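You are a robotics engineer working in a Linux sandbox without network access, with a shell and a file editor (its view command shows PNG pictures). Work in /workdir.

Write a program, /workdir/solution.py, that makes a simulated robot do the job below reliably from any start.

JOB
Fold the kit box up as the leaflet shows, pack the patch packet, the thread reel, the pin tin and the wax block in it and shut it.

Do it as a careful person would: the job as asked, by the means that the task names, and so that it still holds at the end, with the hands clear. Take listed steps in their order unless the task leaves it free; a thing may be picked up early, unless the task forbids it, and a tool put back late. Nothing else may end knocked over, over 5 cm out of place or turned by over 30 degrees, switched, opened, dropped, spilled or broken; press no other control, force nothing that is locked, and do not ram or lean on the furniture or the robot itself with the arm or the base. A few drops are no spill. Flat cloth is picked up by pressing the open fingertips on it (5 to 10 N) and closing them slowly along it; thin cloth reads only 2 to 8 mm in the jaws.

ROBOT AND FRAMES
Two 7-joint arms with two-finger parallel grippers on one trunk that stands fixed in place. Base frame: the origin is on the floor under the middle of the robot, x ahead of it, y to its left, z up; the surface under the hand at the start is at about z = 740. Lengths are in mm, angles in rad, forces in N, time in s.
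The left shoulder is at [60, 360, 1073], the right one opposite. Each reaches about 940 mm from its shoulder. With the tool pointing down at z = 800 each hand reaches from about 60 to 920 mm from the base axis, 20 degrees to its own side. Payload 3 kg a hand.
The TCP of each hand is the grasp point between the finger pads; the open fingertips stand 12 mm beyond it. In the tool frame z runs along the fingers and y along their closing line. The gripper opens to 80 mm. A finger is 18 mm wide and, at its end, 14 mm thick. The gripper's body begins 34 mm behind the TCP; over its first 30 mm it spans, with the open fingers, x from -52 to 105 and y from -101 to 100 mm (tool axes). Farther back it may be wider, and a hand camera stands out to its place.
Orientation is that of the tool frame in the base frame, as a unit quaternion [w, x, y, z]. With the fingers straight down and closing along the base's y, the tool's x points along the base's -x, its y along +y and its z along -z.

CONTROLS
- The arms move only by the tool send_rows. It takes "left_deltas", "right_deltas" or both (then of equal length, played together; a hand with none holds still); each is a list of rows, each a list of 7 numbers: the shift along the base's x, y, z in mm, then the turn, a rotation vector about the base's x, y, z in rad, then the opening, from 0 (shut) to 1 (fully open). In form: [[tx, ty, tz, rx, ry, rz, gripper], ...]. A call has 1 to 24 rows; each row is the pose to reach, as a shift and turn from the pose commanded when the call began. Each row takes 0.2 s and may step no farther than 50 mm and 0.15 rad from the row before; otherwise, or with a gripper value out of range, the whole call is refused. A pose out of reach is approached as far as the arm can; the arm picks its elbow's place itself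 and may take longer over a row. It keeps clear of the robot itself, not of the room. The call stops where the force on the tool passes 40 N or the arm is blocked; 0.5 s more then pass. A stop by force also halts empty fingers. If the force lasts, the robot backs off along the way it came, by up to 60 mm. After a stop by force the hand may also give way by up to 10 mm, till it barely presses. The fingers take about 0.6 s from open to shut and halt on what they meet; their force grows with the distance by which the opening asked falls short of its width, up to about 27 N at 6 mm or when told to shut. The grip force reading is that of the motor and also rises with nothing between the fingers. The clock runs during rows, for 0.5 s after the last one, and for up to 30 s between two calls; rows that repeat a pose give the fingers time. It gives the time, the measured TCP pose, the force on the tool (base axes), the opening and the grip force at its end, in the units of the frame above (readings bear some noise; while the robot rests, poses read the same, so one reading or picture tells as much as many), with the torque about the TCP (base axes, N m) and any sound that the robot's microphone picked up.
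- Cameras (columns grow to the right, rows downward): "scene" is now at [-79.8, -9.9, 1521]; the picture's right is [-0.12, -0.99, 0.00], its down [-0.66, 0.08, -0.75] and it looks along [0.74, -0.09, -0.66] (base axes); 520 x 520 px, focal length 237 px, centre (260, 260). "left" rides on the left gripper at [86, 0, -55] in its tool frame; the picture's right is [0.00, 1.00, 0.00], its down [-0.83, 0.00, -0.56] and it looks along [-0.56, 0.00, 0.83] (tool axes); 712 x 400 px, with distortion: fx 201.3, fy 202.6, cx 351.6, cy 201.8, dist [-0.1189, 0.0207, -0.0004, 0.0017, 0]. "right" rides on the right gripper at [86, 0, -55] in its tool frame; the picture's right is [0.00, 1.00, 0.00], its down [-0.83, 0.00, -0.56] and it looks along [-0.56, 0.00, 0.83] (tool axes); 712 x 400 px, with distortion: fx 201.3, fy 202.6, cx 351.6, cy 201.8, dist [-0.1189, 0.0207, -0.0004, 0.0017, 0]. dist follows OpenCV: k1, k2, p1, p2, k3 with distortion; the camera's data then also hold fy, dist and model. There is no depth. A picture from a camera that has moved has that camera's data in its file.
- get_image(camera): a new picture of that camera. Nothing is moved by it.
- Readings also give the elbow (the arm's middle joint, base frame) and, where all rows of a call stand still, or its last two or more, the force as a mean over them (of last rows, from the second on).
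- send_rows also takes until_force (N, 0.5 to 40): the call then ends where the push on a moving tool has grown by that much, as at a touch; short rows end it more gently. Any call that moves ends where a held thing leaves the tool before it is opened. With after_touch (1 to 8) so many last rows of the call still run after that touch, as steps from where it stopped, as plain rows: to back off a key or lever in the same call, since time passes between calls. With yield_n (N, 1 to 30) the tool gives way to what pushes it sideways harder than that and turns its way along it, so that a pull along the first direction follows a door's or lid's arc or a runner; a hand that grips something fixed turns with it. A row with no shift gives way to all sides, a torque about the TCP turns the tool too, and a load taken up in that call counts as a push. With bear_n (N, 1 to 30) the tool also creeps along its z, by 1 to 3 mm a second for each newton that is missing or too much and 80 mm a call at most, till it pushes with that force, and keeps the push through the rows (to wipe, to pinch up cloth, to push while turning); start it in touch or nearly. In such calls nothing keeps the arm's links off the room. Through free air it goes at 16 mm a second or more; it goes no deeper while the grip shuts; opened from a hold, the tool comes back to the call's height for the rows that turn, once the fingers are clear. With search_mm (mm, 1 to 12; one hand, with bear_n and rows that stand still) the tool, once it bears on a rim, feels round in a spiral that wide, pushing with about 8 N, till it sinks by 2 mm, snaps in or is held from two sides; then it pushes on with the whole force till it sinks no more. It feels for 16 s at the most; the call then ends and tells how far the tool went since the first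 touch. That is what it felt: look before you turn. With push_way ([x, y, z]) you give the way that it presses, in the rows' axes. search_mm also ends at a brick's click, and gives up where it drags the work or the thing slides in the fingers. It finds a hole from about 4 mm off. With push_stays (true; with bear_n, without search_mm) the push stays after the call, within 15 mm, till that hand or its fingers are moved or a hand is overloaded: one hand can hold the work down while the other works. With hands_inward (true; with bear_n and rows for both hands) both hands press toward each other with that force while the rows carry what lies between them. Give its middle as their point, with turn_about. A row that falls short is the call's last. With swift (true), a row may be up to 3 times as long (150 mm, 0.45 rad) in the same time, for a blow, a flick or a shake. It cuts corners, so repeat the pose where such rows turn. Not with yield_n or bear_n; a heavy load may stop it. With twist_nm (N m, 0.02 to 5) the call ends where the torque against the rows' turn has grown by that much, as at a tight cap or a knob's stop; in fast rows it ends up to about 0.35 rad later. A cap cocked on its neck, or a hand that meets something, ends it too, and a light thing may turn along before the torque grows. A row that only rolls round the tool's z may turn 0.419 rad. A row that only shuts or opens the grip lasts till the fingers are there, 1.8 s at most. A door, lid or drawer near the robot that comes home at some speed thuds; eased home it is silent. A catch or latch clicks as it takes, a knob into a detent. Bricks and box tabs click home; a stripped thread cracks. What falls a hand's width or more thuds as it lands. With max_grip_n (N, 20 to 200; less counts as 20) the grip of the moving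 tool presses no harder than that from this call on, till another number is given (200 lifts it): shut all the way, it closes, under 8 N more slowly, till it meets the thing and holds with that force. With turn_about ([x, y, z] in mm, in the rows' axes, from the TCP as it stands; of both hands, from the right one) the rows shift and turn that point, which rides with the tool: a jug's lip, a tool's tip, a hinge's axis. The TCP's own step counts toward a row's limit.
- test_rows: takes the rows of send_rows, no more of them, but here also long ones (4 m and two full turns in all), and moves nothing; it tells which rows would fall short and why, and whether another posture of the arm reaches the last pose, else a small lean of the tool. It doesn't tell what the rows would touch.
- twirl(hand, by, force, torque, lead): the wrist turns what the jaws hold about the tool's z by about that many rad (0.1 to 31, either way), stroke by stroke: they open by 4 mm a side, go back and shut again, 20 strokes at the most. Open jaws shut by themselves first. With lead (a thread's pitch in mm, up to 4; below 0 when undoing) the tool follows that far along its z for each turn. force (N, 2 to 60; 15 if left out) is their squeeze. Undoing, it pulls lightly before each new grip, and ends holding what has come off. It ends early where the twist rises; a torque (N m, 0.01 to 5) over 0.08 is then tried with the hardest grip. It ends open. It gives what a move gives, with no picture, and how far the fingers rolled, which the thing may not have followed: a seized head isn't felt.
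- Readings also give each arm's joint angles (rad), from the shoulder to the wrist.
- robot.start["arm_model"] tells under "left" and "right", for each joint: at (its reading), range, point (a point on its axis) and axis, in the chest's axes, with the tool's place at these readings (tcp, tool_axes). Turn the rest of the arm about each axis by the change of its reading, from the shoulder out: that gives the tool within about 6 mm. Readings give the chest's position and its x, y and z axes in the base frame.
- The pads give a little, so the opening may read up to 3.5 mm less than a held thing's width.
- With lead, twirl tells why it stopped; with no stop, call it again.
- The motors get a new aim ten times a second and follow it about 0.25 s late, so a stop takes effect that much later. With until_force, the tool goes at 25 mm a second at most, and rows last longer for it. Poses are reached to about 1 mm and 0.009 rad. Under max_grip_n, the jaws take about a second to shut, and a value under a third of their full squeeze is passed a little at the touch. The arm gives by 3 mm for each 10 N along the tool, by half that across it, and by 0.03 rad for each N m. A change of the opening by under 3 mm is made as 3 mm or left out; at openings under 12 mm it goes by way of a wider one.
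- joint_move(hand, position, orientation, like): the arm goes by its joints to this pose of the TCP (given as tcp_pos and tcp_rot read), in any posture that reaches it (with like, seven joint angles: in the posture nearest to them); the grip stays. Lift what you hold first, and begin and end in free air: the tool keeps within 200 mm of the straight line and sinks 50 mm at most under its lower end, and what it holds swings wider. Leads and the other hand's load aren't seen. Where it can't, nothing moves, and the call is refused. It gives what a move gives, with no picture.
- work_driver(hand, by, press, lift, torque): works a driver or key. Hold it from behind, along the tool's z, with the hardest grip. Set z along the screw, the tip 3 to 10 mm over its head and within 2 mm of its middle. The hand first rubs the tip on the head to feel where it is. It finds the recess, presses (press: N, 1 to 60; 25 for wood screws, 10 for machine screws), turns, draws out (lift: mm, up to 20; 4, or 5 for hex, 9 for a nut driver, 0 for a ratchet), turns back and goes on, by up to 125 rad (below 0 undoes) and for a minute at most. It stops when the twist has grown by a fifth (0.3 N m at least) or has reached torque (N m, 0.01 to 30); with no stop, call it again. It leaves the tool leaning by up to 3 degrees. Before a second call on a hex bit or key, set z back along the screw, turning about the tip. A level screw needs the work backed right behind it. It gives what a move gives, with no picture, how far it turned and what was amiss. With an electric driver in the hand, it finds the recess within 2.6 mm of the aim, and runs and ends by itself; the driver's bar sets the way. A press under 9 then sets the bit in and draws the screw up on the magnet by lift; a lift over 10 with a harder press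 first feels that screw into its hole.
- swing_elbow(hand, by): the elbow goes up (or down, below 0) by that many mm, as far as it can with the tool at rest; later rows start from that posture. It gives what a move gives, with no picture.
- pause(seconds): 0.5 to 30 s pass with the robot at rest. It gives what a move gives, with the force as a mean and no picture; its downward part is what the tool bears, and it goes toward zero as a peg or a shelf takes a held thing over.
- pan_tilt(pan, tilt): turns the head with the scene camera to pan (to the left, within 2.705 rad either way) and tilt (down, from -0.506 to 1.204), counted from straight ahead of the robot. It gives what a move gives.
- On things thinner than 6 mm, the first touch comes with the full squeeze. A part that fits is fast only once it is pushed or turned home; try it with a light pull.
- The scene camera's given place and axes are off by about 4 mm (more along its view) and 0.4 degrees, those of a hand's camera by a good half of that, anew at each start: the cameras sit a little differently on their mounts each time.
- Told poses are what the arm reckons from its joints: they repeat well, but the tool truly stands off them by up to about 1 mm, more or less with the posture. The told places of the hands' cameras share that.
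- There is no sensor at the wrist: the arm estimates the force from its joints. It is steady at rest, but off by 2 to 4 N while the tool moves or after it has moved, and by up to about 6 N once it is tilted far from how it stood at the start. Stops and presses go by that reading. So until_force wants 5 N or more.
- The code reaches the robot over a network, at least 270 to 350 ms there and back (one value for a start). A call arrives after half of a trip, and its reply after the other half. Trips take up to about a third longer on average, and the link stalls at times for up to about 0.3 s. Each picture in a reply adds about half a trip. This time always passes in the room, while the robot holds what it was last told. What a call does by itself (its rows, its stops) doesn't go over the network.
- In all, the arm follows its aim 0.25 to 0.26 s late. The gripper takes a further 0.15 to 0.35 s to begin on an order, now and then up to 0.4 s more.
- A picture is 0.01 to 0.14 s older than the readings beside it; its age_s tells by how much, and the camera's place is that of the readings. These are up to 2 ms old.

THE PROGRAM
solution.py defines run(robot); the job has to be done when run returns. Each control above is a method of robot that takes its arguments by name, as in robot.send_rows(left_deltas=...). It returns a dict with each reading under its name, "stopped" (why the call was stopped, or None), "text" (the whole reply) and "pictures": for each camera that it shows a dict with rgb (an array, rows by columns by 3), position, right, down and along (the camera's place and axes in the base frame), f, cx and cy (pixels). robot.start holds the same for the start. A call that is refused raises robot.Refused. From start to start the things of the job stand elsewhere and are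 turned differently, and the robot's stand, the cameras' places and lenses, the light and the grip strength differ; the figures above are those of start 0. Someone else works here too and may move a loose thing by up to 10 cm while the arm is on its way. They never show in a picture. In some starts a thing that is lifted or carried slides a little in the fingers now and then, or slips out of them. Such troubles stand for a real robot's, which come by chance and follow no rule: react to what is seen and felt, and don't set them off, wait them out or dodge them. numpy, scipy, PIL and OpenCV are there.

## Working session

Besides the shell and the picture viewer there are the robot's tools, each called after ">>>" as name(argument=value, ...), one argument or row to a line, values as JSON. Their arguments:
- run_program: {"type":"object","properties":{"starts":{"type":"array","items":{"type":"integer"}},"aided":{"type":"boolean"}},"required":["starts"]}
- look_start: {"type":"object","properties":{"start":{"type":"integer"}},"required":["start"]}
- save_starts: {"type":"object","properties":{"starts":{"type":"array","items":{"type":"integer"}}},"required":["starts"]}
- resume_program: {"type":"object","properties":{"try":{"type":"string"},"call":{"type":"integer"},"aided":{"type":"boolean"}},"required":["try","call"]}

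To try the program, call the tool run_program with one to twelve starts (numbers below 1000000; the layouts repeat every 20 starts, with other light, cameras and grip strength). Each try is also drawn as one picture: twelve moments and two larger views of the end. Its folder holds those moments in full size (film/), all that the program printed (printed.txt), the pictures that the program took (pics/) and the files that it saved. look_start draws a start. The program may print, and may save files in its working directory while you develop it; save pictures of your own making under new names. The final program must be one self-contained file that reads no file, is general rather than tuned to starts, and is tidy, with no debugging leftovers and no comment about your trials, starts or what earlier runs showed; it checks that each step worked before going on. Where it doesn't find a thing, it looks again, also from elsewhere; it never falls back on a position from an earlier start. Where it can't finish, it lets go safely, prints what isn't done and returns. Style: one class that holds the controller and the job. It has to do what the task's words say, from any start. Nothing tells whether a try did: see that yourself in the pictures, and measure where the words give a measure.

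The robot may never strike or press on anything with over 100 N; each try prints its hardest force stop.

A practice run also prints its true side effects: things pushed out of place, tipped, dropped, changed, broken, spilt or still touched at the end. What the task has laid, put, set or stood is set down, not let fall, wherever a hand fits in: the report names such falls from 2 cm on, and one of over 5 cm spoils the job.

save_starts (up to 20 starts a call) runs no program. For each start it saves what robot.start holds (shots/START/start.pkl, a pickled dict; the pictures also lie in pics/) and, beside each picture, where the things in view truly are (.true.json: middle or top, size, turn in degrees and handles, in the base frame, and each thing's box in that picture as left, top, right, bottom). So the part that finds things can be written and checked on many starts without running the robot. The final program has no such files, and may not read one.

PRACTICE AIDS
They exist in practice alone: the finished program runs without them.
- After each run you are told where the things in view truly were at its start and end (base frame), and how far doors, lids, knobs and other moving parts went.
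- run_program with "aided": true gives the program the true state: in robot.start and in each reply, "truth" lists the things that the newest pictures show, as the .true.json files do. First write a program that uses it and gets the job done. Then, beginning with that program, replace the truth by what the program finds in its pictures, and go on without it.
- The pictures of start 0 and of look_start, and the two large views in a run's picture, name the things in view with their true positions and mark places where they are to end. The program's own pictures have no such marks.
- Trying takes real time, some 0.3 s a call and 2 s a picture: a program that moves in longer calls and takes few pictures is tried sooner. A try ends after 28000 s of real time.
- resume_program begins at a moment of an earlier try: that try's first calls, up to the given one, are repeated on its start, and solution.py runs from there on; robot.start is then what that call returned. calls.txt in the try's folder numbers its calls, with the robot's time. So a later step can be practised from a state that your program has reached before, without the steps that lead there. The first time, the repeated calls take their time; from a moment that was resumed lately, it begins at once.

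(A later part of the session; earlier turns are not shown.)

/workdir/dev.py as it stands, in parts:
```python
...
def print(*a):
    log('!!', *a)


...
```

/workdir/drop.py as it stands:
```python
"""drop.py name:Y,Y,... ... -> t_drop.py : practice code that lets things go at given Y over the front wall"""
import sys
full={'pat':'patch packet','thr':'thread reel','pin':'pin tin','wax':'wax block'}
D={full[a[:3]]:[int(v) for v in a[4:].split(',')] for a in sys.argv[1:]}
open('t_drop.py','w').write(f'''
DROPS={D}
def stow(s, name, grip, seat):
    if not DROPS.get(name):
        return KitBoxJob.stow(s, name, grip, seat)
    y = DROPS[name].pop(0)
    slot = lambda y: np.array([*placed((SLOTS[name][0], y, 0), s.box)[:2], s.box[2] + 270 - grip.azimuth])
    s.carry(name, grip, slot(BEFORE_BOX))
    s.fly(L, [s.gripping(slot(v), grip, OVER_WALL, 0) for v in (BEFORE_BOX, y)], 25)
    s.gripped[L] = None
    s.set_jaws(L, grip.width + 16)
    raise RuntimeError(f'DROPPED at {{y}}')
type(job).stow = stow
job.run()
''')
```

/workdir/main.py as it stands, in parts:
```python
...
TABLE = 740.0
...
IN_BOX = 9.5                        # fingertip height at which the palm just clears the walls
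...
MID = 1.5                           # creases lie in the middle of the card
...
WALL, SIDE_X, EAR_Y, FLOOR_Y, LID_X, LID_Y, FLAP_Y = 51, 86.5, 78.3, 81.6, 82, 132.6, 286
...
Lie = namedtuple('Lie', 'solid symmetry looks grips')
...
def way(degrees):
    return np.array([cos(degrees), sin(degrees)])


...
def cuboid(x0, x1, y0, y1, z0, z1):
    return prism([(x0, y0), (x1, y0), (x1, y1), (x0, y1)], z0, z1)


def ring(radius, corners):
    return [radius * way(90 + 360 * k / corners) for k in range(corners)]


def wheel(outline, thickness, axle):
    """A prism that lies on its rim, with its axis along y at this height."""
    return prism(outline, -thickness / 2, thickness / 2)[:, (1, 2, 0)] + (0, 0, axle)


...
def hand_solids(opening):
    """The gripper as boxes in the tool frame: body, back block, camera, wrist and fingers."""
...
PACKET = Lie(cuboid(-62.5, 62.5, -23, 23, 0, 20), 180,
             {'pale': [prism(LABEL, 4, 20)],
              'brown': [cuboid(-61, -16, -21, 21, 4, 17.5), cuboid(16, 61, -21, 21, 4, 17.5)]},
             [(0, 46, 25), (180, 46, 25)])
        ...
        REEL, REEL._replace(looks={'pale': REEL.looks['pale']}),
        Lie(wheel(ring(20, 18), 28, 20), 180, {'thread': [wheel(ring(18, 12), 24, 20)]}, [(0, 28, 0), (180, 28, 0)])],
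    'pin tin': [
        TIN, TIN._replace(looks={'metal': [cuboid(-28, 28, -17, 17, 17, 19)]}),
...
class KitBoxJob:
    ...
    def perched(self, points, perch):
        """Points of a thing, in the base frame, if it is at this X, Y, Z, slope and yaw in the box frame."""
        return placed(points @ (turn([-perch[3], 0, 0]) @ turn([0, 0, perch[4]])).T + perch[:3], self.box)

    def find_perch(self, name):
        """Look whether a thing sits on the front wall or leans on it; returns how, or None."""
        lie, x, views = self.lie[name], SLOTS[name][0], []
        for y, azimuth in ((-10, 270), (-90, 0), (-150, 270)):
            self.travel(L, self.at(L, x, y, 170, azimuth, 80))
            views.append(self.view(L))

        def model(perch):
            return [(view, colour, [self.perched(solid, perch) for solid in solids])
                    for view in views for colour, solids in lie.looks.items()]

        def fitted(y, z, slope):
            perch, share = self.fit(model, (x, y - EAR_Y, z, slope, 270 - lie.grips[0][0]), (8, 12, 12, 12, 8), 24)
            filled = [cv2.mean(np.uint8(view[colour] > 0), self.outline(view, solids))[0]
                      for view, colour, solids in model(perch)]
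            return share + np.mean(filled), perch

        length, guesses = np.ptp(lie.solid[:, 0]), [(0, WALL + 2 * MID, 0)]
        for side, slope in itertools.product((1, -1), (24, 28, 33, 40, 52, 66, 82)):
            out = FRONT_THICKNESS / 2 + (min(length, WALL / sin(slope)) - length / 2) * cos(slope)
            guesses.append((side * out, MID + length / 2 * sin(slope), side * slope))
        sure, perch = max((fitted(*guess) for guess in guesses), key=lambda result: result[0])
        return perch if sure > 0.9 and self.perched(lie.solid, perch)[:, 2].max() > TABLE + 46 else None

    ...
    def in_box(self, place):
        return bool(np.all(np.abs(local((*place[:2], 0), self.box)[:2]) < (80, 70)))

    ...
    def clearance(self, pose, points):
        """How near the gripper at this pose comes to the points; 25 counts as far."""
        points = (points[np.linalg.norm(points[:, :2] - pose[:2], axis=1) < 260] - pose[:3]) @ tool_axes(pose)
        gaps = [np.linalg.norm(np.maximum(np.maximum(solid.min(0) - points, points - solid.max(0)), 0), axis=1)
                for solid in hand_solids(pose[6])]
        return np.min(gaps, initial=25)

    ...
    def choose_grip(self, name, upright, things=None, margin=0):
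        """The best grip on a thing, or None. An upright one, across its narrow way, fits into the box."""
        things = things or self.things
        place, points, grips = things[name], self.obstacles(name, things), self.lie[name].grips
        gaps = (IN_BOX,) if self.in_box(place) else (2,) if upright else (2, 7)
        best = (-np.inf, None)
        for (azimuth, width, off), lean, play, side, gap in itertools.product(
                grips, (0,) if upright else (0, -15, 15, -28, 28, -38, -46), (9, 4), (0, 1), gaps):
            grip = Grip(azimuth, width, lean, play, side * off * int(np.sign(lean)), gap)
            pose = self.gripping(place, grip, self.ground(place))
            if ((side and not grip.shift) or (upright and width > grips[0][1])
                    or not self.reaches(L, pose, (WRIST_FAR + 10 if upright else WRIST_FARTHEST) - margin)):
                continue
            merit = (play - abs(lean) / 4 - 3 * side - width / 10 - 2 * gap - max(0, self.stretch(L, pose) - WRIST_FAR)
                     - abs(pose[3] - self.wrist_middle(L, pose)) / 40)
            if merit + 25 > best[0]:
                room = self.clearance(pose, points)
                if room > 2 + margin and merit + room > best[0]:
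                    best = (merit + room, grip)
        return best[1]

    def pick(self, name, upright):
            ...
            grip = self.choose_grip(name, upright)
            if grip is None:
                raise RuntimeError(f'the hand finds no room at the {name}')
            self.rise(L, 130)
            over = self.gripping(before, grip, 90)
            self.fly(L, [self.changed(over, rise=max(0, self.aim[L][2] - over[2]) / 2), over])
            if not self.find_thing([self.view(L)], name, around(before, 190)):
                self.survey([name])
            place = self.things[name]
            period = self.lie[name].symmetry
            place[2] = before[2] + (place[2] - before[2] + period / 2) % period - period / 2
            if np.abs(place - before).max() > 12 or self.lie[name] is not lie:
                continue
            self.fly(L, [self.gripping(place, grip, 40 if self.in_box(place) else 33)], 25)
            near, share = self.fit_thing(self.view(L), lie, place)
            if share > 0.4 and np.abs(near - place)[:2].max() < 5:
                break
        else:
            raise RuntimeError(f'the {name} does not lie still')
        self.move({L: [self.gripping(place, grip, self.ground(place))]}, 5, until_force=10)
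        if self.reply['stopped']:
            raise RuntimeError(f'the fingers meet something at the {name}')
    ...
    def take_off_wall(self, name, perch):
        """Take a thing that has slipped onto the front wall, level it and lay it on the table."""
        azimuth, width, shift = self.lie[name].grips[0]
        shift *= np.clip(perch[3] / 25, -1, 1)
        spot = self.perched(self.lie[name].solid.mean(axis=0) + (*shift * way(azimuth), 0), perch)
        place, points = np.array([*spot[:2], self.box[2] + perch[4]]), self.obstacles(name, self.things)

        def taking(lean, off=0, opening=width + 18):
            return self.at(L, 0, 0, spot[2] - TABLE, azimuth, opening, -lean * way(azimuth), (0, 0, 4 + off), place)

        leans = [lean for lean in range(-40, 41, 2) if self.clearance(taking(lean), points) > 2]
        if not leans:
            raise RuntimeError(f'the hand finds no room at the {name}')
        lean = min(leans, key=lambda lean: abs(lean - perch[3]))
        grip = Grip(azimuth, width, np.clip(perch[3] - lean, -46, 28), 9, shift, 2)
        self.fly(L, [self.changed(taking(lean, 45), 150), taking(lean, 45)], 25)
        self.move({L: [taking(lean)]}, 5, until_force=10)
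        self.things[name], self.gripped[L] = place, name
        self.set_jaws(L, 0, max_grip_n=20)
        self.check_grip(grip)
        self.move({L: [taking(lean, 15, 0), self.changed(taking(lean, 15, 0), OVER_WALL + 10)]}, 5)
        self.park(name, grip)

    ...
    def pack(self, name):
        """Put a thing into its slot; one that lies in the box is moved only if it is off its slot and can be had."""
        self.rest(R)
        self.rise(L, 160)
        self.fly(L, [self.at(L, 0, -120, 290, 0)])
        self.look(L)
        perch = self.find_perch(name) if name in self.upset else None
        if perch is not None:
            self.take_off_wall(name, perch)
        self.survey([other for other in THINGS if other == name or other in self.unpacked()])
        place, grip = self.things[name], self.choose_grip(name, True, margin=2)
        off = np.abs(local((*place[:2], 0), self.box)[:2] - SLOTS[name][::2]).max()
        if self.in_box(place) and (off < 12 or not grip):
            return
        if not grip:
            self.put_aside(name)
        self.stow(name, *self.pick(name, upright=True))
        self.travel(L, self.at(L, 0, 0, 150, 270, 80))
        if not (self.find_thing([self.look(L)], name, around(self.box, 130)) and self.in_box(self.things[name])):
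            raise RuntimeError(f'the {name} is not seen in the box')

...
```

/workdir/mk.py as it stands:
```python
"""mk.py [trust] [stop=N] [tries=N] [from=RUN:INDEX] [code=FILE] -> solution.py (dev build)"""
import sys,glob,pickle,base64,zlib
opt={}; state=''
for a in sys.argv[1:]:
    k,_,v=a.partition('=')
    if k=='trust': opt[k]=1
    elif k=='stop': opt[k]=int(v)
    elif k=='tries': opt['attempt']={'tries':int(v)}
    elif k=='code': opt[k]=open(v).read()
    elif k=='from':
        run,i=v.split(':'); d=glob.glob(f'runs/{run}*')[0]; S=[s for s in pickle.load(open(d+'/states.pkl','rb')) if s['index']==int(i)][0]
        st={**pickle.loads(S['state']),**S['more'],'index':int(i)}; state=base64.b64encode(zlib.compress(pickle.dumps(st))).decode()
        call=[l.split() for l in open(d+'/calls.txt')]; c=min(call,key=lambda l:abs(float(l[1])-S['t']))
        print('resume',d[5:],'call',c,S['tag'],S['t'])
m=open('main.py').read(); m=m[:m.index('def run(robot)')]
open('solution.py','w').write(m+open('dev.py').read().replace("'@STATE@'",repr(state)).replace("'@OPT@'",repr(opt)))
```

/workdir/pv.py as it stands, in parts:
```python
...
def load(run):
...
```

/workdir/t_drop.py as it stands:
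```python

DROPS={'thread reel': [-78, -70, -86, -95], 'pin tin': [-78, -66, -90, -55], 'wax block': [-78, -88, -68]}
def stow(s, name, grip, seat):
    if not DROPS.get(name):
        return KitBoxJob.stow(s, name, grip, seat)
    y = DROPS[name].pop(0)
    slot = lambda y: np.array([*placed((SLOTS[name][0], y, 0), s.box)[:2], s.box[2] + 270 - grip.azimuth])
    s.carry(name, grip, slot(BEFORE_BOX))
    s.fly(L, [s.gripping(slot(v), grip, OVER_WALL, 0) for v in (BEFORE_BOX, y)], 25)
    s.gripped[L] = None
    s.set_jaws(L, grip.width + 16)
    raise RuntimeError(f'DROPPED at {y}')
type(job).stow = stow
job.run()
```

```bash
cd /workdir && d=$(ls -d runs/* | tail -1); echo $d; grep -v " seat " $d/log.txt | cut -c1-200 | uniq -f1 | head -70
```

```text
runs/085_start56
#18 t=1034 pack patch packet
pat[-31.9 4.6 13 ] y-89 t0
#19 t=1084 pack thread reel
!! pack thread reel: DROPPED at -78
p18 perch True [33.8 -74.7 54.7 -7.2 269.2] 1.93 true [33.7 -77.6 68 ] seen [34.3 -76.5 68.6] 1
1160.0 lower:969<park:1035 stopped in row 4 (left hand): the force on the tool changed
!! pack thread reel: DROPPED at -70
p27 perch True [32 -69.3 20.6 67.8 269.8] 0.93 true [33 -58.6 23 ] seen [32.7 -56.4 25.9] 90
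!! pack thread reel: the hand finds no room at the thread reel
p31 perch True [31.3 -68.9 20.2 68 269.9] 1.00 true [33 -58.6 23 ] seen [32.5 -56 25.4] 90
!! pack thread reel: the hand finds no room at the thread reel
p35 perch False [31.3 -70.2 22 85 270.3] 0.89 true [33 -58.6 23 ] seen [31.9 -56.5 23.2] 90
p37 thread reel [443.4 105.9 -2.8] [1.4 0.9 -3.8] LIE2/90
pat[-31.9 4.6 13 ] y-89 t0 thr[33 -58.6 23 ] y0 t90
#20 t=1268 pack pin tin
!! pack pin tin: DROPPED at -78
p47 perch True [33.4 -77.3 53 1 269.7] 1.86 true [34.7 -77.6 64 ] seen [34.6 -77.3 62.5] 1
!! pack pin tin: the hand finds no room at the pin tin
p51 perch True [33.7 -77 53.2 0.1 269.7] 1.84 true [34.7 -77.6 64 ] seen [34.7 -77.2 62.7] 1
!! pack pin tin: the hand finds no room at the pin tin
p55 perch True [33.4 -77.3 53 1.1 269.8] 1.87 true [34.7 -77.6 64 ] seen [34.5 -77.3 62.5] 1
!! pack pin tin: the hand finds no room at the pin tin
p59 perch True [33.7 -76.8 53 0.4 269.7] 1.84 true [34.7 -77.6 64 ] seen [34.6 -77.2 62.5] 1
!! pack pin tin: the hand finds no room at the pin tin
p63 perch True [33.6 -77.3 53.1 0.9 269.7] 1.85 true [34.7 -77.6 64 ] seen [34.8 -77.3 62.6] 1
!! pack pin tin: the hand finds no room at the pin tin
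p67 perch True [33.4 -77.3 53.2 1 269.7] 1.86 true [34.7 -77.6 64 ] seen [34.7 -77.4 62.7] 1
!! pack pin tin: the hand finds no room at the pin tin
p71 perch True [33.3 -77.1 53.1 0.2 269.5] 1.84 true [34.7 -77.6 64 ] seen [34.6 -77.3 62.6] 1
!! pack pin tin: the hand finds no room at the pin tin
pat[-31.9 4.6 13 ] y-89 t0 thr[33 -58.6 23 ] y0 t90
#21 t=1461 rest right
```

```bash
cd /workdir && python3 - <<'EOF'
s=open('main.py').read()
def rep(a,b):
    global s
    assert s.count(a)==1,(a,s.count(a))
    s=s.replace(a,b)
rep('(0, 0, 4 + off), place)','(0, 0, 7 + off), place)')
rep('-46, 28), 9, shift, 2)','-46, 28), 9, shift, middle[2] - 5)')
rep('''        spot = self.perched(self.lie[name].solid.mean(axis=0) + (*shift * way(azimuth), 0), perch)
''','''        middle = self.lie[name].solid.mean(axis=0)
        spot = self.perched(middle + (*shift * way(azimuth), 0), perch)
''')
rep('''sure > 0.9 and self.perched(lie.solid, perch)[:, 2].max() > TABLE + 46''','''sure > 0.85 and self.perched(lie.solid, perch)[:, 2].max() > TABLE + 53''')
rep('''self.clearance(taking(lean), points) > 2]''','''self.clearance(taking(lean), points) > 1]''')
rep('''        Lie(wheel(ring(20, 18), 28, 20), 180, {'thread': [wheel(ring(18, 12), 24, 20)]}, [(0, 28, 0), (180, 28, 0)])],''',
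'''        Lie(wheel(ring(20, 18), 28, 20), 180, {'thread': [wheel(ring(18, 12), 24, 20)]},
            [(90, 38, 0), (270, 38, 0), (0, 28, 0), (180, 28, 0)])],''')
open('main.py','w').write(s)
EOF
python3 drop.py thr:-70,-88 pin:-78,-66,-90,-55 wax:-78,-88,-68 && python3 mk.py from=080_start56:18 tries=7 code=t_drop.py
```

```text
resume 080_start56 call ['476', '1034.0', 's', 'send_rows'] pack patch packet 1034.0
```

>>> resume_program(
  try="080_start56",
  call=476,
  aided=true,
)

```text
start 56: the program ran to its end; ended at 2078 s after 451 calls; force stops 2, the hardest at 42 N; side effects: kit pins was dropped, not set down; thread reel was let fall 5 cm into its place; pin tin was let fall 5 cm into its place; wax block was let fall 4 cm into its place; picture: runs/086_start56/film.png
truly, at the start (base frame, mm): kit box middle [520.0, -172.0, 741.0], turned -146.0 degrees; patch packet middle [400.0, 95.0, 750.0], turned 79.0 degrees; kit box inside top [521.0, -174.0, 743.0], turned -146.0 degrees; thread reel middle [778.0, 104.0, 754.0], turned 102.0 degrees; pin tin middle [535.0, 119.0, 749.0], turned -164.0 degrees; wax block middle [520.0, 212.0, 749.0], turned -26.0 degrees; kit box back wall middle [581.0, -261.0, 741.0], turned to -0.0 degrees (shut 90.0, open 0.0); kit box left back ear middle [673.0, -197.0, 741.0], turned to 0.0 degrees (shut 90.0, open 0.0); kit box left side middle [612.0, -109.0, 741.0], turned to 0.0 degrees (shut 90.0, open 0.0); kit box lid middle [638.0, -345.0, 741.0], turned to 0.0 degrees (shut 90.0, open 0.0); kit box left lid wing middle [724.0, -290.0, 741.0], turned to 0.0 degrees (shut 90.0, open 0.0); kit box right back ear middle [488.0, -324.0, 741.0], turned to 0.0 degrees (shut 90.0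, open 0.0); folded teal t-shirt middle [444.0, 436.0, 791.0], turned -90.0 degrees; kit box right side middle [427.0, -236.0, 741.0], turned to 0.0 degrees (shut 90.0, open 0.0); box leaflet middle [874.0, -184.0, 873.0], turned -87.0 degrees; kit box right lid wing middle [556.0, -405.0, 741.0], turned to 0.0 degrees (shut 90.0, open 0.0)
truly, at the end (base frame, mm): kit box middle [478.0, 58.0, 741.0], turned -177.0 degrees; patch packet middle [510.0, 55.0, 753.0], turned 93.0 degrees; kit box inside top [478.0, 57.0, 743.0], turned -177.0 degrees; thread reel middle [464.0, 116.0, 763.0], turned 3.0 degrees; pin tin middle [449.0, 66.0, 752.0], turned 99.0 degrees; wax block middle [409.0, 96.0, 760.0], turned 63.0 degrees; folded teal t-shirt middle [444.0, 436.0, 791.0], turned -90.0 degrees; folded teal t-shirt middle [446.0, 442.0, 771.0], turned -89.0 degrees; folded teal t-shirt middle [434.0, 436.0, 750.0], turned -91.0 degrees; kit box wall top middle [473.0, 137.0, 793.0], turned to 88.8 degrees (shut 90.0, open 0.0); kit box front wall middle [473.0, 140.0, 767.0], turned to 89.4 degrees (shut 90.0, open 0.0); kit box inner wall middle [473.0, 133.0, 768.0], turned to 90.4 degrees (shut 90.0, open 0.0); cone dish middle [528.0, -708.0, 745.0], turned -90.0 degrees; felt pad middle [618.0, -708.0, 746.0], turned -90.0 degrees; kit box lid middle [484.0, -44.0, 857.0], turned to 47.7 degrees (shut 90.0, open 0.0); mast middle [718.0, -718.0, 851.0], turned -90.0 degrees
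truly, parts that move: kit box back wall turns from 90 (shut) to 0 (open) degrees: -0 at the start, -0 to 90.8 on the way, 77 at the end; kit box left back ear turns from 90 (shut) to 0 (open) degrees: 0 at the start, 0 to 97.6 on the way, 88.7 at the end; kit box left side turns from 90 (shut) to 0 (open) degrees: 0 at the start, 0 to 89.2 on the way, 89.2 at the end; kit box lid turns from 90 (shut) to 0 (open) degrees: 0 at the start, -0.1 to 80.5 on the way, 47.7 at the end; kit box left lid wing turns from 90 (shut) to 0 (open) degrees: 0 at the start, 0 to 90.2 on the way, 90.1 at the end; kit box right back ear turns from 90 (shut) to 0 (open) degrees: 0 at the start, 0 to 97.6 on the way, 89.2 at the end; kit box right side turns from 90 (shut) to 0 (open) degrees: 0 at the start, 0 to 89.2 on the way, 89.2 at the end; kit box right lid wing turns from 90 (shut) to 0 (open) degrees: 0 at the start, 0 to 93.4 on the way, 91.7 at the end
```

```bash
cd /workdir && d=$(ls -d runs/* | tail -1); echo $d; grep -v " seat " $d/log.txt | cut -c1-170 | uniq -f1 | head -60
```

```text
runs/086_start56
#18 t=1034 pack patch packet
pat[-32.9 4.6 13 ] y-90 t0
#19 t=1084 pack thread reel
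!! pack thread reel: DROPPED at -70
p18 perch False [33 -69.4 21.1 66.4 269.9] 0.93 true [34 -58.6 23 ] seen [34.2 -56.5 26.7] 90
p20 thread reel [443.5 106.2 7.5] [2.5 1.2 6.5] LIE2/90
pat[-32.9 4.6 13 ] y-90 t0 thr[34 -58.6 23 ] y-180 t90
#20 t=1146 pack pin tin
!! pack pin tin: DROPPED at -78
p30 perch True [33.4 -78 53 0.9 270 ] 1.86 true [34.6 -78.6 64 ] seen [35 -77.8 62.5] 1
!! pack pin tin: DROPPED at -66
p39 perch True [30.6 -47.8 18.8 64.2 270.3] 1.15 true [28.8 -10.5 12 ] seen [31.7 -39.3 23 ] 0
1287.4 take_off_wall:1070<pack:1140 stopped in row 9 (left hand): the force on the tool changed
!! pack pin tin: the pin tin is not in the fingers
p43 perch False [29.1 -59 24 43.9 264.7] 0.77 true [28.8 -10.5 12 ] seen [30.4 -52.5 30.8] 0
pat[-32.9 5.6 13 ] y-90 t0 thr[19 -58.3 23 ] y-180 t90 pin[28.8 -10.5 12 ] y-82 t0
#21 t=1324 pack wax block
!! pack wax block: DROPPED at -78
p55 perch True [33.1 -77.9 52.8 5.2 238.5] 1.73 true [34.7 -77.6 63 ] seen [35.6 -77.2 61.7] 1
!! pack wax block: DROPPED at -88
p64 perch False [ 31.8 -121.5 -1.8 -31 239.6] 1.11 true [ 35.7 -131.6 9 ] seen [ 34.8 -125.9 6 ] 180
!! pack wax block: DROPPED at -68
p73 perch False [44.9 -62 18 48.7 237.3] 0.41 true [68.3 -41.2 20 ] seen [46.7 -54.9 24 ] 37
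p75 wax block [409.3 87.2 23.4] [2.3 -1.8 17.4] LIE0/37
pat[-32.9 5.6 13 ] y-90 t0 thr[11 -58.2 23 ] y-180 t90 pin[28.8 -9.5 12 ] y-82 t0 wax[68.3 -41.2 20 ] y-115 t37
#22 t=1521 shut
off shut:1495<<module>:14 right [0.2 0.2 13.6 0.1 -0.3 -0.4]
p77 thread reel [443.5 106.2 7.5] [-20.5 -7.8 5.5] LIE2/90 NOT SEEN
p77 wax block [406.9 90.1 8.1] [-0.1 -4.9 2.1] LIE0/36
!! shut : the lid has sprung open
off shut:1495<<module>:14 right [0.2 1.9 15.3 -0.1 -0.1 -0.9]
p79 thread reel [443.5 106.2 7.5] [-20.5 -6.8 5.5] LIE2/90 NOT SEEN
p79 wax block [407.6 87.4 11.8] [-0.4 -5.6 6.8] LIE0/36
!! shut : the lid has sprung open
off shut:1495<<module>:14 right [0 2.1 15.1 -0.1 -0 -0.8]
p81 thread reel [443.5 106.2 7.5] [-20.5 -6.8 4.5] LIE2/90 NOT SEEN
p81 wax block [408.3 87.2 64.2] [0.3 -5.8 -0.8] LIE0/36
!! shut : the lid has sprung open
off shut:1495<<module>:14 right [0.3 2.3 15.3 0.1 -0.2 -0.7]
p83 patch packet [510.5 47.6 91.7] [-0.5 -3.4 -0.3]
p83 thread reel [443.5 106.2 7.5] [-21.5 -5.8 4.5] LIE2/90 NOT SEEN
p83 wax block [408.5 87.3 12.4] [-0.5 -5.7 8.4] LIE0/36
!! shut : the lid has sprung open
1921.4 shut:1495<<module>:14 stopped in row 9 (right hand): the force on the tool passed
!! shut : stopped in row 9 (right hand): the force on the tool passed its limit at 42 N (the readings are from after the stop); the commanded pose is now the measured one
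1981.6 shut:1495<<module>:14 stopped in row 9 (right hand): the force on the tool passed
!! shut : stopped in row 9 (right hand): the force on the tool passed its limit at 41 N (the readings are from after the stop); the commanded pose is now the measured one
off shut:1495<<module>:14 right [0.2 2.3 15 0.1 -0.1 -0.7]
p87 patch packet [508.8 51.6 92.7] [-1.2 -3.4 -0.3]
p87 thread reel [450.4 82.5 1.6] [-13.6 -33.5 -1.4] LIE0/90
p87 wax block [409 89.1 -26.5] [-0 -6.9 -29.5] LIE0/35
!! shut : the lid has sprung open
[478 58 -177] LF72 WT89 FW89 IW90 LLW90 RLW92 L48 LS89 RS89 LBE89
#23 t=2073 rest right
#24 t=2074 rest left
!! Not done: shut the lid
```

```bash
cd /workdir && python3 - <<'EOF'
s=open('main.py').read()
def rep(a,b):
    global s
    assert s.count(a)==1,(a,s.count(a))
    s=s.replace(a,b)
rep('''        length, guesses = np.ptp(lie.solid[:, 0]), [(0, WALL + 2 * MID, 0)]
''','''        length = np.ptp(lie.solid[:, 0])
        guesses = [(0, WALL + 2 * MID, 0)] + [(y + np.sign(y) * length / 2, MID, 0) for y in range(-50, 51, 20)]
''')
rep('''        return perch if sure > 0.85 and''','''        least = 0.85 if lie is PACKET else 1.3      # the packet hardly stands out from the card
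        return perch if sure > least and''')
rep('''        gaps = (IN_BOX,) if self.in_box(place) else (2,) if upright else (2, 7)
''','''        gaps = (IN_BOX,) if self.in_box(place) else (2,) if upright else (2, 7)
        plays = (9, 4, 2.5) if self.in_box(place) else (9, 4)
''')
rep('''-38, -46), (9, 4), (0, 1), gaps):''','''-38, -46), plays, (0, 1), gaps):''')
rep('''        place, grip = self.things[name], self.choose_grip(name, True, margin=2)
''','''        place = self.things[name]
        grip = self.choose_grip(name, True, margin=0.5 if self.in_box(place) else 2)
''')
open('main.py','w').write(s)
EOF
python3 drop.py pat:-50 thr:-70,-88 pin:-66,-90,-55 wax:-68 && python3 mk.py from=080_start56:18 code=t_drop.py
```

```text
resume 080_start56 call ['476', '1034.0', 's', 'send_rows'] pack patch packet 1034.0
```

>>> resume_program(
  try="080_start56",
  call=476,
  aided=true,
)

```text
start 56: the program ran to its end; ended at 1821 s after 411 calls; force stops 1, the hardest at 40 N; side effects: kit pins was dropped, not set down; pin tin was let fall 5 cm into its place; picture: runs/087_start56/film.png
truly, at the start (base frame, mm): kit box middle [520.0, -172.0, 741.0], turned -146.0 degrees; patch packet middle [400.0, 95.0, 750.0], turned 79.0 degrees; kit box inside top [521.0, -174.0, 743.0], turned -146.0 degrees; thread reel middle [778.0, 104.0, 754.0], turned 102.0 degrees; pin tin middle [535.0, 119.0, 749.0], turned -164.0 degrees; wax block middle [520.0, 212.0, 749.0], turned -26.0 degrees; kit box back wall middle [581.0, -261.0, 741.0], turned to -0.0 degrees (shut 90.0, open 0.0); kit box left back ear middle [673.0, -197.0, 741.0], turned to 0.0 degrees (shut 90.0, open 0.0); kit box left side middle [612.0, -109.0, 741.0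], turned to 0.0 degrees (shut 90.0, open 0.0); kit box lid middle [638.0, -345.0, 741.0], turned to 0.0 degrees (shut 90.0, open 0.0); kit box left lid wing middle [724.0, -290.0, 741.0], turned to 0.0 degrees (shut 90.0, open 0.0); kit box right back ear middle [488.0, -324.0, 741.0], turned to 0.0 degrees (shut 90.0, open 0.0); folded teal t-shirt middle [444.0, 436.0, 791.0], turned -90.0 degrees; kit box right side middle [427.0, -236.0, 741.0], turned to 0.0 degrees (shut 90.0, open 0.0); box leaflet middle [874.0, -184.0, 873.0], turned -87.0 degrees; kit box right lid wing middle [556.0, -405.0, 741.0], turned to 0.0 degrees (shut 90.0, open 0.0)
truly, at the end (base frame, mm): kit box middle [487.0, 50.0, 741.0], turned -171.0 degrees; patch packet middle [520.0, 50.0, 753.0], turned 99.0 degrees; kit box inside top [488.0, 49.0, 743.0], turned -171.0 degrees; thread reel middle [440.0, 100.0, 763.0], turned 9.0 degrees; pin tin middle [438.0, 52.0, 752.0], turned 147.0 degrees; wax block middle [662.0, 140.0, 749.0], turned 79.0 degrees; folded teal t-shirt middle [444.0, 436.0, 791.0], turned -90.0 degrees; folded teal t-shirt middle [446.0, 442.0, 771.0], turned -89.0 degrees; folded teal t-shirt middle [434.0, 436.0, 750.0], turned -91.0 degrees; kit box lid flap middle [524.0, -178.0, 891.0], turned to 71.5 degrees (shut 90.0, open 0.0); kit box right lid wing middle [434.0, -130.0, 840.0], turned to 93.3 degrees (shut 90.0, open 0.0); kit box lid middle [516.0, -127.0, 823.0], turned to -0.4 degrees (shut 90.0, open 0.0); kit box wall top middle [475.0, 128.0, 793.0], turned to 88.5 degrees (shut 90.0, open 0.0); kit box front wall middle [474.0, 131.0, 767.0], turned to 89.4 degrees (shut 90.0, open 0.0); kit box inner wall middle [476.0, 124.0, 768.0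], turned to 90.7 degrees (shut 90.0, open 0.0); cone dish middle [528.0, -708.0, 745.0], turned -90.0 degrees
truly, parts that move: kit box back wall turns from 90 (shut) to 0 (open) degrees: -0 at the start, -0 to 41.4 on the way, 39.9 at the end; kit box left back ear turns from 90 (shut) to 0 (open) degrees: 0 at the start, 0 to 91.2 on the way, 91.1 at the end; kit box left side turns from 90 (shut) to 0 (open) degrees: 0 at the start, 0 to 89.2 on the way, 89.2 at the end; kit box lid turns from 90 (shut) to 0 (open) degrees: 0 at the start, -0.4 to 0.1 on the way, -0.4 at the end; kit box left lid wing turns from 90 (shut) to 0 (open) degrees: 0 at the start, 0 to 90.2 on the way, 90.2 at the end; kit box right back ear turns from 90 (shut) to 0 (open) degrees: 0 at the start, 0 to 91.1 on the way, 91 at the end; kit box right side turns from 90 (shut) to 0 (open) degrees: 0 at the start, 0 to 89.2 on the way, 89.2 at the end; kit box right lid wing turns from 90 (shut) to 0 (open) degrees: 0 at the start, 0 to 93.4 on the way, 93.3 at the end
```

```bash
cd /workdir && d=$(ls -d runs/* | tail -1); echo $d; grep -v " seat " $d/log.txt | cut -c1-170 | uniq -f1 | head -44
```

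```text
runs/087_start56
#18 t=1034 pack patch packet
!! pack patch packet: DROPPED at -50
p9 perch True [-31 -49.3 37.5 31.1 269 ] 0.93 true [-29.8 -47.5 47 ] seen [-29.7 -45.2 46.1] 34
pat[-32.9 4.6 13 ] y-90 t0
#19 t=1168 pack thread reel
!! pack thread reel: DROPPED at -70
p27 perch False [33.1 -69.4 20.8 67.9 269.9] 0.97 true [33 -58.6 23 ] seen [33.4 -56.5 26 ] 90
p29 thread reel [441.5 105.8 -1.1] [-0.5 0.8 -2.1] LIE2/90
p30 thread reel [440 108.2 8.9] [-2 3.2 7.9] LIE2/90
!! pack thread reel: the thread reel is not in the fingers
1250.8 let_go:1518<<module>:14 stopped in row 2 (left hand): the force on the tool changed
p35 perch False [35.3 -49.7 -0.3 -10 179.5] 1.07 true [37.6 -56.6 23 ] seen [36 -52.4 19.4] 90
p37 thread reel [440.4 102.2 11.3] [-0.6 1.2 2.3] LIE2/90
p38 thread reel [438.8 102.9 -4.5] [-2.2 1.9 -13.5] LIE2/90
!! pack thread reel: the hand finds no room at the thread reel
p42 perch False [35.7 -52.2 -0.3 -6.1 180 ] 1.04 true [37.6 -56.6 23 ] seen [36.4 -53.6 19.6] 90
p44 thread reel [440.5 102.2 17.2] [-0.5 1.2 8.2] LIE2/90
p45 thread reel [441.4 101.2 17.4] [0.4 0.2 8.4] LIE2/90
1333.2 pick:948<pack:1152 stopped in row 3 (left hand): the force on the tool passed i
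!! pack thread reel: stopped in row 3 (left hand): the force on the tool passed its limit at 40 N (the readings are from after the stop); the commanded pose is now the me
p49 perch False [35.4 -52.1 1.6 -9.1 177.3] 1.10 true [37.5 -57.6 23 ] seen [37 -55.7 21.4] 90
p51 thread reel [440.2 102.2 9.5] [-0.8 1.2 0.5] LIE2/90
pat[-32.6 5.2 13 ] y-90 t0 thr[37.5 -57.6 23 ] y-180 t90
#20 t=1364 pack pin tin
!! pack pin tin: DROPPED at -66
p61 perch False [44.4 -19.3 11.1 19.9 296.4] 1.07 true [48.1 -9.6 12 ] seen [44.8 -16.5 20.1] 0
pat[-32.6 5.2 13 ] y-90 t0 thr[39.3 -58.9 23 ] y-180 t90 pin[48.1 -9.6 12 ] y-42 t0
#21 t=1430 pack wax block
!! pack wax block: DROPPED at -68
p73 perch True [30.2 -63.1 48.2 19.8 247.9] 1.74 true [31.2 -58.6 57 ] seen [31.6 -60.5 56.7] 22
1545.5 lower:973<stow:1124 stopped in row 9 (left hand): the force on the tool changed
1548.8 lower:973<stow:1129 stopped in row 4 (left hand): the force on the tool changed
!! pack wax block: the wax block does not go in
p84 perch False [36.2 -64.3 29 73.9 239.9] 0.22 true [-186.8 -60.5 9 ] seen [37.1 -56.4 31.5] 0
1626.7 lower:973<stow:1124 stopped in row 9 (left hand): the force on the tool changed
1629.9 lower:973<stow:1129 stopped in row 4 (left hand): the force on the tool changed
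!! pack wax block: the wax block does not go in
1645.3 let_go:1518<<module>:14 stopped in row 17 (left hand): the force on the tool changed
p95 perch False [36.2 -64.6 29.5 73.7 240.5] 0.31 true [-186.9 -61.5 9 ] seen [37.6 -56.4 32 ] 0
1707.5 lower:973<stow:1124 stopped in row 9 (left hand): the force on the tool changed
1711.0 lower:973<stow:1129 stopped in row 4 (left hand): the force on the tool changed
!! pack wax block: the wax block does not go in
p106 perch False [37 -65.7 30.1 85.5 238.8] 0.29 true [-187.1 -62.5 9 ] seen [37.8 -57.3 30.8] 0
1788.6 lower:973<stow:1124 stopped in row 9 (left hand): the force on the tool changed
```

```bash
cd /workdir && grep -A9 "p30 thread reel \[" runs/087_start56/moves.txt | cut -c1-130 | head -12; grep -A3 "p45 thread reel \[" runs/087_start56/moves.txt | cut -c1-130
```

```text
p30 thread reel [440 108.2 8.9] [-2 3.2 7.9] LIE2/90
1236.7 pick:948<pack:1152 l[34.8 -62.3 50.1] e[-0.2 -0.5 0.6] F[-1 1 2] w45.6 g0 | [476 47 -179] WT89 IW90 FW89 RS89 LS89 RBE91 LB
1239.6 pick:954<pack:1152 l[34 -61.7 13.4] e[-0.9 0.1 0.9] F[-0 0 1] w45.6 g0 | [476 47 -179] IW90 FW89 WT89 RS89 LS89 RBE91 BW41 
1245.7 pick:959<pack:1152 l[36.4 -64.7 13.3] e[-0.9 0.1 0.8] F[-0 -0 1] w37.2 g20 | [487 50 -171] IW91 FW90 WT89 RS89 LS89 RBE91 B
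1247.0 pick:959<pack:1152 l[36.4 -64.7 13.2] e[-0.9 0.1 0.7] F[-0 -0 1] w37.2 g19 | [487 50 -171] IW91 FW90 WT89 RS89 LS89 RBE91 B
!! pack thread reel: the thread reel is not in the fingers
1248.2 let_go:1517<<module>:14 l[36.4 -64.7 13.3] e[-0.9 0.1 0.8] F[-0 -0 1] w37.2 g19 | [487 50 -171] IW91 FW90 WT89 RS89 LS89 RB
1249.5 let_go:1517<<module>:14 l[36.4 -64.7 13.2] e[-0.9 0.1 0.7] F[-0 -1 1] w37.2 g19 | [487 50 -171] IW91 FW90 WT89 RS89 LS89 RB
1250.8 let_go:1518<<module>:14 l[36.3 -64.7 13.2] e[-1 0.1 11.2] F[-0 -0 2] w37.2 g19 stopped in row 2 (left hand): the force on t
1252.3 let_go:1520<<module>:14 l[36.5 -63.7 13.2] e[0 0.1 0 ] F[-1 0 2] w45.2 g0 | [487 51 -171] IW91 FW89 WT88 RS89 LS89 RBE91 BW
p45 thread reel [441.4 101.2 17.4] [0.4 0.2 8.4] LIE2/90
1333.2 pick:948<pack:1152 l[37.9 -57.7 54.2] e[0.9 -0 4.7] F[-1 -1 2] w47.1 g0 stopped in row 3 (left hand): the force on the tool
!! pack thread reel: stopped in row 3 (left hand): the force on the tool passed its limit at 40 N (the readings are from after the
1335.1 let_go:1522<<module>:14 l[38.1 -57.7 74.2] e[0.2 -0 0 ] F[-0 -2 -1] w47.1 g0 | [487 50 -171] WT88 IW91 FW89 RS89 RBE91 LS89
```

```bash
cd /workdir && python3 - <<'EOF'
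s=open('main.py').read()
def rep(a,b):
    global s
    assert s.count(a)==1,(a,s.count(a))
    s=s.replace(a,b)
rep('''        """How near the gripper at this pose comes to the points; 25 counts as far."""''',
    '''        """How near the gripper at this pose, or the gap between its jaws, comes to the points; 25 counts as far."""''')
rep('''                for solid in hand_solids(pose[6])]
        return np.min''','''                for solid in hand_solids(pose[6]) + [cuboid(-9, 9, -pose[6] / 2, pose[6] / 2, -34, 12)]]
        return np.min''')
rep('40 if self.in_box(place) else 33','50 if self.in_box(place) else 33')
open('main.py','w').write(s)
EOF
python3 drop.py thr:-70 pin:-40 wax:-68 && python3 mk.py from=080_start56:18 code=t_drop.py
```

```text
resume 080_start56 call ['476', '1034.0', 's', 'send_rows'] pack patch packet 1034.0
```

>>> resume_program(
  try="080_start56",
  call=476,
  aided=true,
)

```text
start 56: the program ran to its end; ended at 1504 s after 235 calls; force stops 0; side effects: kit wax was dropped, not set down; wax block was let fall 6 cm into its place; picture: runs/088_start56/film.png
truly, at the start (base frame, mm): kit box middle [520.0, -172.0, 741.0], turned -146.0 degrees; patch packet middle [400.0, 95.0, 750.0], turned 79.0 degrees; kit box inside top [521.0, -174.0, 743.0], turned -146.0 degrees; thread reel middle [778.0, 104.0, 754.0], turned 102.0 degrees; pin tin middle [535.0, 119.0, 749.0], turned -164.0 degrees; wax block middle [520.0, 212.0, 749.0], turned -26.0 degrees; kit box back wall middle [581.0, -261.0, 741.0], turned to -0.0 degrees (shut 90.0, open 0.0); kit box left back ear middle [673.0, -197.0, 741.0], turned to 0.0 degrees (shut 90.0, open 0.0); kit box left side middle [612.0, -109.0,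 741.0], turned to 0.0 degrees (shut 90.0, open 0.0); kit box lid middle [638.0, -345.0, 741.0], turned to 0.0 degrees (shut 90.0, open 0.0); kit box left lid wing middle [724.0, -290.0, 741.0], turned to 0.0 degrees (shut 90.0, open 0.0); kit box right back ear middle [488.0, -324.0, 741.0], turned to 0.0 degrees (shut 90.0, open 0.0); folded teal t-shirt middle [444.0, 436.0, 791.0], turned -90.0 degrees; kit box right side middle [427.0, -236.0, 741.0], turned to 0.0 degrees (shut 90.0, open 0.0); box leaflet middle [874.0, -184.0, 873.0], turned -87.0 degrees; kit box right lid wing middle [556.0, -405.0, 741.0], turned to 0.0 degrees (shut 90.0, open 0.0)
truly, at the end (base frame, mm): folded teal t-shirt middle [444.0, 436.0, 791.0], turned -90.0 degrees; folded teal t-shirt middle [446.0, 442.0, 771.0], turned -89.0 degrees; folded teal t-shirt middle [434.0, 436.0, 750.0], turned -91.0 degrees; kit box wall top middle [473.0, 110.0, 793.0], turned to 89.2 degrees (shut 90.0, open 0.0); cone dish middle [528.0, -708.0, 745.0], turned -90.0 degrees; kit box front wall middle [473.0, 113.0, 767.0], turned to 89.4 degrees (shut 90.0, open 0.0); kit box inner wall middle [473.0, 106.0, 767.0], turned to 90.0 degrees (shut 90.0, open 0.0); felt pad middle [618.0, -708.0, 746.0], turned -90.0 degrees; mast middle [718.0, -718.0, 851.0], turned -90.0 degrees; kit box back wall middle [483.0, -51.0, 767.0], turned to 87.6 degrees (shut 90.0, open 0.0); cone dish middle [508.0, -793.0, 745.0], turned -90.0 degrees
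truly, parts that move: kit box back wall turns from 90 (shut) to 0 (open) degrees: -0 at the start, -0 to 90.5 on the way, 87.6 at the end; kit box left back ear turns from 90 (shut) to 0 (open) degrees: 0 at the start, 0 to 92.5 on the way, 90.1 at the end; kit box left side turns from 90 (shut) to 0 (open) degrees: 0 at the start, 0 to 89.6 on the way, 89.6 at the end; kit box lid turns from 90 (shut) to 0 (open) degrees: 0 at the start, -0.1 to 93 on the way, 93 at the end; kit box left lid wing turns from 90 (shut) to 0 (open) degrees: 0 at the start, 0 to 90.2 on the way, 90.2 at the end; kit box right back ear turns from 90 (shut) to 0 (open) degrees: 0 at the start, 0 to 92 on the way, 90.2 at the end; kit box right side turns from 90 (shut) to 0 (open) degrees: 0 at the start, 0 to 89.6 on the way, 89.6 at the end; kit box right lid wing turns from 90 (shut) to 0 (open) degrees: 0 at the start, 0 to 93.4 on the way, 93.4 at the end
```

```bash
cd /workdir && d=$(ls -d runs/* | tail -1); echo $d; grep -v " seat " $d/log.txt | cut -c1-150 | uniq -f1 | head -36
```

```text
runs/088_start56
#18 t=1034 pack patch packet
pat[-31.9 4.6 13 ] y-90 t0
#19 t=1084 pack thread reel
!! pack thread reel: DROPPED at -70
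p18 perch True [32 -71.9 54.4 -8.1 269.7] 1.91 true [31.8 -75.4 68 ] seen [31.7 -74.1 68.3] 1
1157.5 lower:973<park:1039 stopped in row 4 (left hand): the force on the tool changed
pat[-31.9 3.2 13 ] y-90 t0 thr[33 55.8 17 ] y-99 t0
#20 t=1208 pack pin tin
1243.5 stow:9<pack:1152 stopped in row 8 (left hand): the held thing left the tool;
!! pack pin tin: stopped in row 8 (left hand): the held thing left the tool; the commanded pose is now the measured one
p36 perch False [ 30.6 -134.1 -1.4 -0.9 256.5] 1.85 true [ 30.7 -134.5 9 ] seen [ 30.6 -134.4 8.1] 0
pat[-31.9 3.2 13 ] y-90 t0 thr[33 55.8 17 ] y-99 t0 pin[32.5 6.7 12 ] y-91 t0
#21 t=1342 pack wax block
!! pack wax block: DROPPED at -68
p56 perch False [38.8 -45.9 10.6 16.9 237.8] 1.39 true [38.1 -42.8 12 ] seen [39.4 -43.2 19.2] 180
pat[-31.9 3.2 13 ] y-90 t0 thr[33 55.8 17 ] y-99 t0 pin[32.6 7.7 12 ] y-90 t0 wax[38.1 -42.8 12 ] y169 t180
#22 t=1404 shut
p60 patch packet [507.4 40.1 91.3] [-2.6 10.1 -2.7] NOT SEEN
p60 thread reel [448.6 -27.8 0.2] [-0.4 -1.8 -3.8] NOT SEEN
p60 pin tin [446.3 20.4 93.2] [0.3 -2.6 -0.8] NOT SEEN
p60 wax block [436.7 68.9 23.7] [-0.3 -3.1 -29.3] LIE0/180 NOT SEEN
p61 L 90/93.0
[478 31 -176] L93 WT89 LF87 IW90 FW89 LLW90 LS90 RLW93 RS90 BW88
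#23 t=1496 rest right
#24 t=1496 rest left
!! The box is packed and shut.
```

```bash
cd /workdir && python3 - <<'EOF'
for r in ('081_start74',):
    L=[l.split() for l in open(f'runs/{r}/calls.txt')]
    print(' '.join(f"{a[0]}:{a[3][0]}{float(a[1])-float(b[1]):.1f}" for a,b in zip(L[1:],L) if 60<float(a[1])<260))
EOF
sed -n '/^#4 /,/^#5 /p' runs/080_start42/moves.txt | awk '/^[0-9]/{printf "%s:%.1f ",$2,$1-t; t=$1} /^p/{printf "PIC "}' | sed 's/<[a-z_<>]*:[0-9]*//g'; echo; head -3 runs/081_start74/calls.txt
```

```text
28:s2.3 29:s1.2 30:s1.4 31:s5.4 32:s1.6 33:s1.6 34:s1.9 35:s2.1 36:s2.4 37:g0.3 38:s1.7 39:g0.4 40:s2.4 41:s2.4 42:s1.2 43:s1.5 44:s5.5 45:s1.7 46:s1.7 47:s1.9 48:s1.3 49:s5.7 50:s1.9 51:g0.3 52:s1.8 53:g0.4 54:s2.5 55:s2.2 56:s1.3 57:s1.4 58:s6.7 59:s2.0 60:s2.6 61:s1.7 62:s1.8 63:s1.4 64:s6.4 65:s2.3 66:g0.3 67:s2.1 68:g0.3 69:s2.4 70:s4.1 71:g0.3 72:s5.4 73:j2.7 74:s1.9 75:s1.6 76:s3.4 77:s1.3 78:g0.3 79:s2.1 80:s1.0 81:s2.7 82:s1.5 83:s4.1 84:s1.6 85:s4.4 86:s4.8 87:s1.8 88:s1.2 89:s1.0 90:g0.3 91:s2.4 92:s1.4 93:s1.8 94:s1.1 95:g0.3 96:s1.8 97:s1.7 98:s1.7 99:s3.4 100:s1.2 101:g0.4 102:s2.1 103:s4.1 104:s2.9 105:s1.0 106:s1.0 107:g0.4 108:s2.7 109:s3.2 110:s2.1 111:s1.8 112:s1.5 113:s1.8 114:s1.5 115:s1.8 116:s1.9 117:g0.3 118:s1.3 119:s1.6 120:s1.8 121:s3.4 122:s1.1 123:g0.3 124:s2.0 125:s3.4
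set_up:423:82.8 set_up:425:5.8 set_up:425:1.7 PIC PIC PIC stand_by:368:4.0 pin:406:4.9 pin:407:1.9 pin:411:3.4 pin:414:1.1 PIC lift_edge:1114:2.4 lift_edge:1115:1.1 lift_edge:1116:2.6 lift_edge:1119:1.5 lift_edge:1122:3.9 lift_edge:1124:1.7 lift_edge:1119:4.5 lift_edge:1122:4.6 lift_edge:1124:1.9 lift_edge:1125:1.4 lift_edge:1125:1.1 PIC PIC PIC set_up:423:2.5 set_up:423:1.5 set_up:423:2.6 set_up:425:1.0 PIC PIC PIC stand_by:368:3.5 pin:406:2.6 pin:407:1.6 pin:411:3.5 pin:414:1.1 PIC push_over:1144:2.3 push_over:1146:4.1 push_over:1150:2.8 push_over:1152:1.2 push_over:1152:1.0 PIC PIC PIC turn_box:1273:3.0 turn_box:1278:4.9 turn_box:1280:1.2 turn_box:1280:1.4 rest:379:2.4 rest:379:1.4 rest:379:3.9 slide_box:1162:5.7 slide_box:1162:2.9 slide_box:1164:1.9 slide_box:1166:1.5 PIC rest:379:5.0 
1 3.3 s send_rows
2 5.4 s send_rows
3 5.7 s get_image
```

```bash
cd /workdir && python3 - <<'EOF'
L=[l.split() for l in open('runs/081_start74/calls.txt')]
print(' '.join(f"{a[0]}:{a[3][0]}{float(a[1])-float(b[1]):.1f}" for a,b in zip(L[1:],L) if 124<int(a[0])<145))
EOF
grep -h "turn_box:12[78][0-9]<" runs/080_start*/moves.txt | cut -c1-175 | head -12
```

```text
125:s3.4 126:s2.8 127:s1.0 128:s1.1 129:g0.3 130:s2.8 131:s4.5 132:s1.2 133:s1.3 134:s1.6 135:s1.4 136:s5.7 137:s1.1 138:s3.2 139:s2.0 140:s1.6 141:g0.3 142:s4.7 143:s1.5 144:s4.8
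166.6 turn_box:1273<<module>:1 l[103.5 -57.3 22.3] e[-0 -0.2 0.3] F[0 1 1] w79.9 g0 r[-18.5 103.8 3.1] e[-0.6 -0.6 7.1] F[-6 2 23] w79.9 g0 | [539 -228 68] RS48
171.5 turn_box:1278<<module>:1 l[86.8 -57.8 22.9] e[0.3 -0.5 0.9] F[0 -1 3] w2.9 g21 r[-19.2 103.6 3.3] e[-0.3 -0.5 2.7] F[-2 -1 10] w79.9 g0 | [539 -227 68] RS89
172.7 turn_box:1280<<module>:1 l[86.8 -57.8 22.9] e[0.3 -0.5 0.9] F[-1 -0 3] w2.9 g21 r[-19.2 103.6 3.2] e[-0.3 -0.5 2.6] F[-2 -1 10] w79.9 g0 | [539 -227 68] RS89
174.1 turn_box:1280<<module>:1 l[86.8 -57.8 22.9] e[0.3 -0.5 0.9] F[-0 -1 4] w2.9 g21 r[-19.2 103.6 3.2] e[-0.3 -0.5 2.6] F[-2 -1 10] w79.9 g0 | [539 -227 68] RS89
200.0 turn_box:1273<<module>:1 l[-19.1 -104 3.4] e[-0.5 0.8 9 ] F[-2 -7 22] w79.8 g0 r[103.8 54 22.1] e[-0.6 -0.8 0.1] F[-0 2 -1] w79.8 g0 | [522 -172 -144] RS47
204.7 turn_box:1278<<module>:1 l[-21.9 -104.3 3.4] e[-0.5 0.9 2.5] F[-2 -0 7] w79.8 g0 r[86.9 54 22.6] e[1.3 -0.4 0.6] F[6 1 4] w2.7 g39 | [520 -174 -144] RS90
205.9 turn_box:1280<<module>:1 l[-21.9 -104.3 3.4] e[-0.5 0.9 2.5] F[-2 -0 7] w79.8 g0 r[86.9 54 22.6] e[1.3 -0.4 0.6] F[6 1 3] w2.7 g39 | [520 -174 -144] RS90
207.2 turn_box:1280<<module>:1 l[-21.9 -104.3 3.4] e[-0.5 0.9 2.5] F[-2 -0 7] w79.8 g0 r[86.8 54.1 22.6] e[1.2 -0.4 0.6] F[6 1 3] w2.7 g39 | [520 -174 -144] RS90
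164.3 turn_box:1273<<module>:1 l[-20.2 -104.3 2.2] e[-1.3 0.6 8.9] F[2 -4 21] w79.9 g0 r[102.7 54.8 22.7] e[-0.2 -0.5 0.7] F[1 -0 0] w79.9 g0 | [624 -67 -174] RS47
168.1 turn_box:1278<<module>:1 l[-20.4 -104.9 2.5] e[-0.5 0.9 2.8] F[-1 -0 7] w79.9 g0 r[85.7 54.7 22.4] e[-0.1 0.4 0.4] F[5 0 4] w3.0 g43 | [623 -68 -174] RS90
169.4 turn_box:1280<<module>:1 l[-19.4 -105 2.4] e[-0.5 0.9 2.7] F[-1 0 6] w79.9 g0 r[86.6 54.6 22.4] e[-0.2 0.4 0.4] F[4 -1 3] w3.0 g43 | [624 -68 -174] RS90
170.6 turn_box:1280<<module>:1 l[-19.4 -105 2.4] e[-0.5 0.9 2.7] F[-1 0 6] w79.9 g0 r[86.5 54.6 22.4] e[-0.3 0.4 0.4] F[4 -0 4] w3.0 g43 | [624 -68 -174] RS90
```

```bash
cd /workdir && python3 - <<'EOF'
import pickle,glob,numpy as np
np.set_printoptions(precision=2,suppress=True,linewidth=200)
for d in ['080_start42','080_start56','080_start69','069_start42']:
    S=pickle.load(open(f'runs/{d}/sends.pkl','rb')); k=[i for i,s in enumerate(S) if s['where'].startswith('turn_box')][1]
    a,b=S[k-1],S[k]
    print(d,f"{b['t']-a['t']:.1f}",bool(b['stop']))
    for h in('left','right'): print('  ',h,np.array(a['q'][h]),np.subtract(b['q'][h],a['q'][h]))
EOF
ls runs/081_start74/film | head -4
```

```text
080_start42 4.9 False
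   left [ 0.23  1.39  0.99  1.01 -1.08  1.2  -2.44] [ 0.04  0.01 -0.   -0.04  0.    0.    0.  ]
   right [-0.85  0.8   0.98  2.51 -1.42  0.64  0.16] [ 0. -0.  0.  0.  0.  0.  0.]
080_start56 4.7 False
   left [-0.12  1.11  0.98  1.88 -1.22  0.92 -1.02] [ 0. -0.  0.  0.  0. -0.  0.]
   right [-0.99  0.69  0.98  2.51 -1.27  0.59 -1.12] [ 0.04  0.02 -0.   -0.04  0.02  0.03 -0.01]
080_start69 3.8 False
   left [-0.25  1.13  0.89  1.66 -1.09  0.92 -1.95] [ 0.  0.  0.  0.  0.  0. -0.]
   right [-0.72  1.08  1.12  2.18 -1.36  0.95 -0.4 ] [ 0.02  0.01 -0.01 -0.04  0.02  0.   -0.03]
069_start42 2.5 True
   left [ 0.23  1.38  0.98  1.02 -1.07  1.19 -2.44] [ 0.04  0.01 -0.   -0.04  0.01  0.01 -0.  ]
   right [-0.84  0.79  0.98  2.51 -1.41  0.64  0.16] [ 0. -0.  0.  0.  0.  0. -0.]
00_0s.png
01_34s.png
02_93s.png
03_140s.png
```

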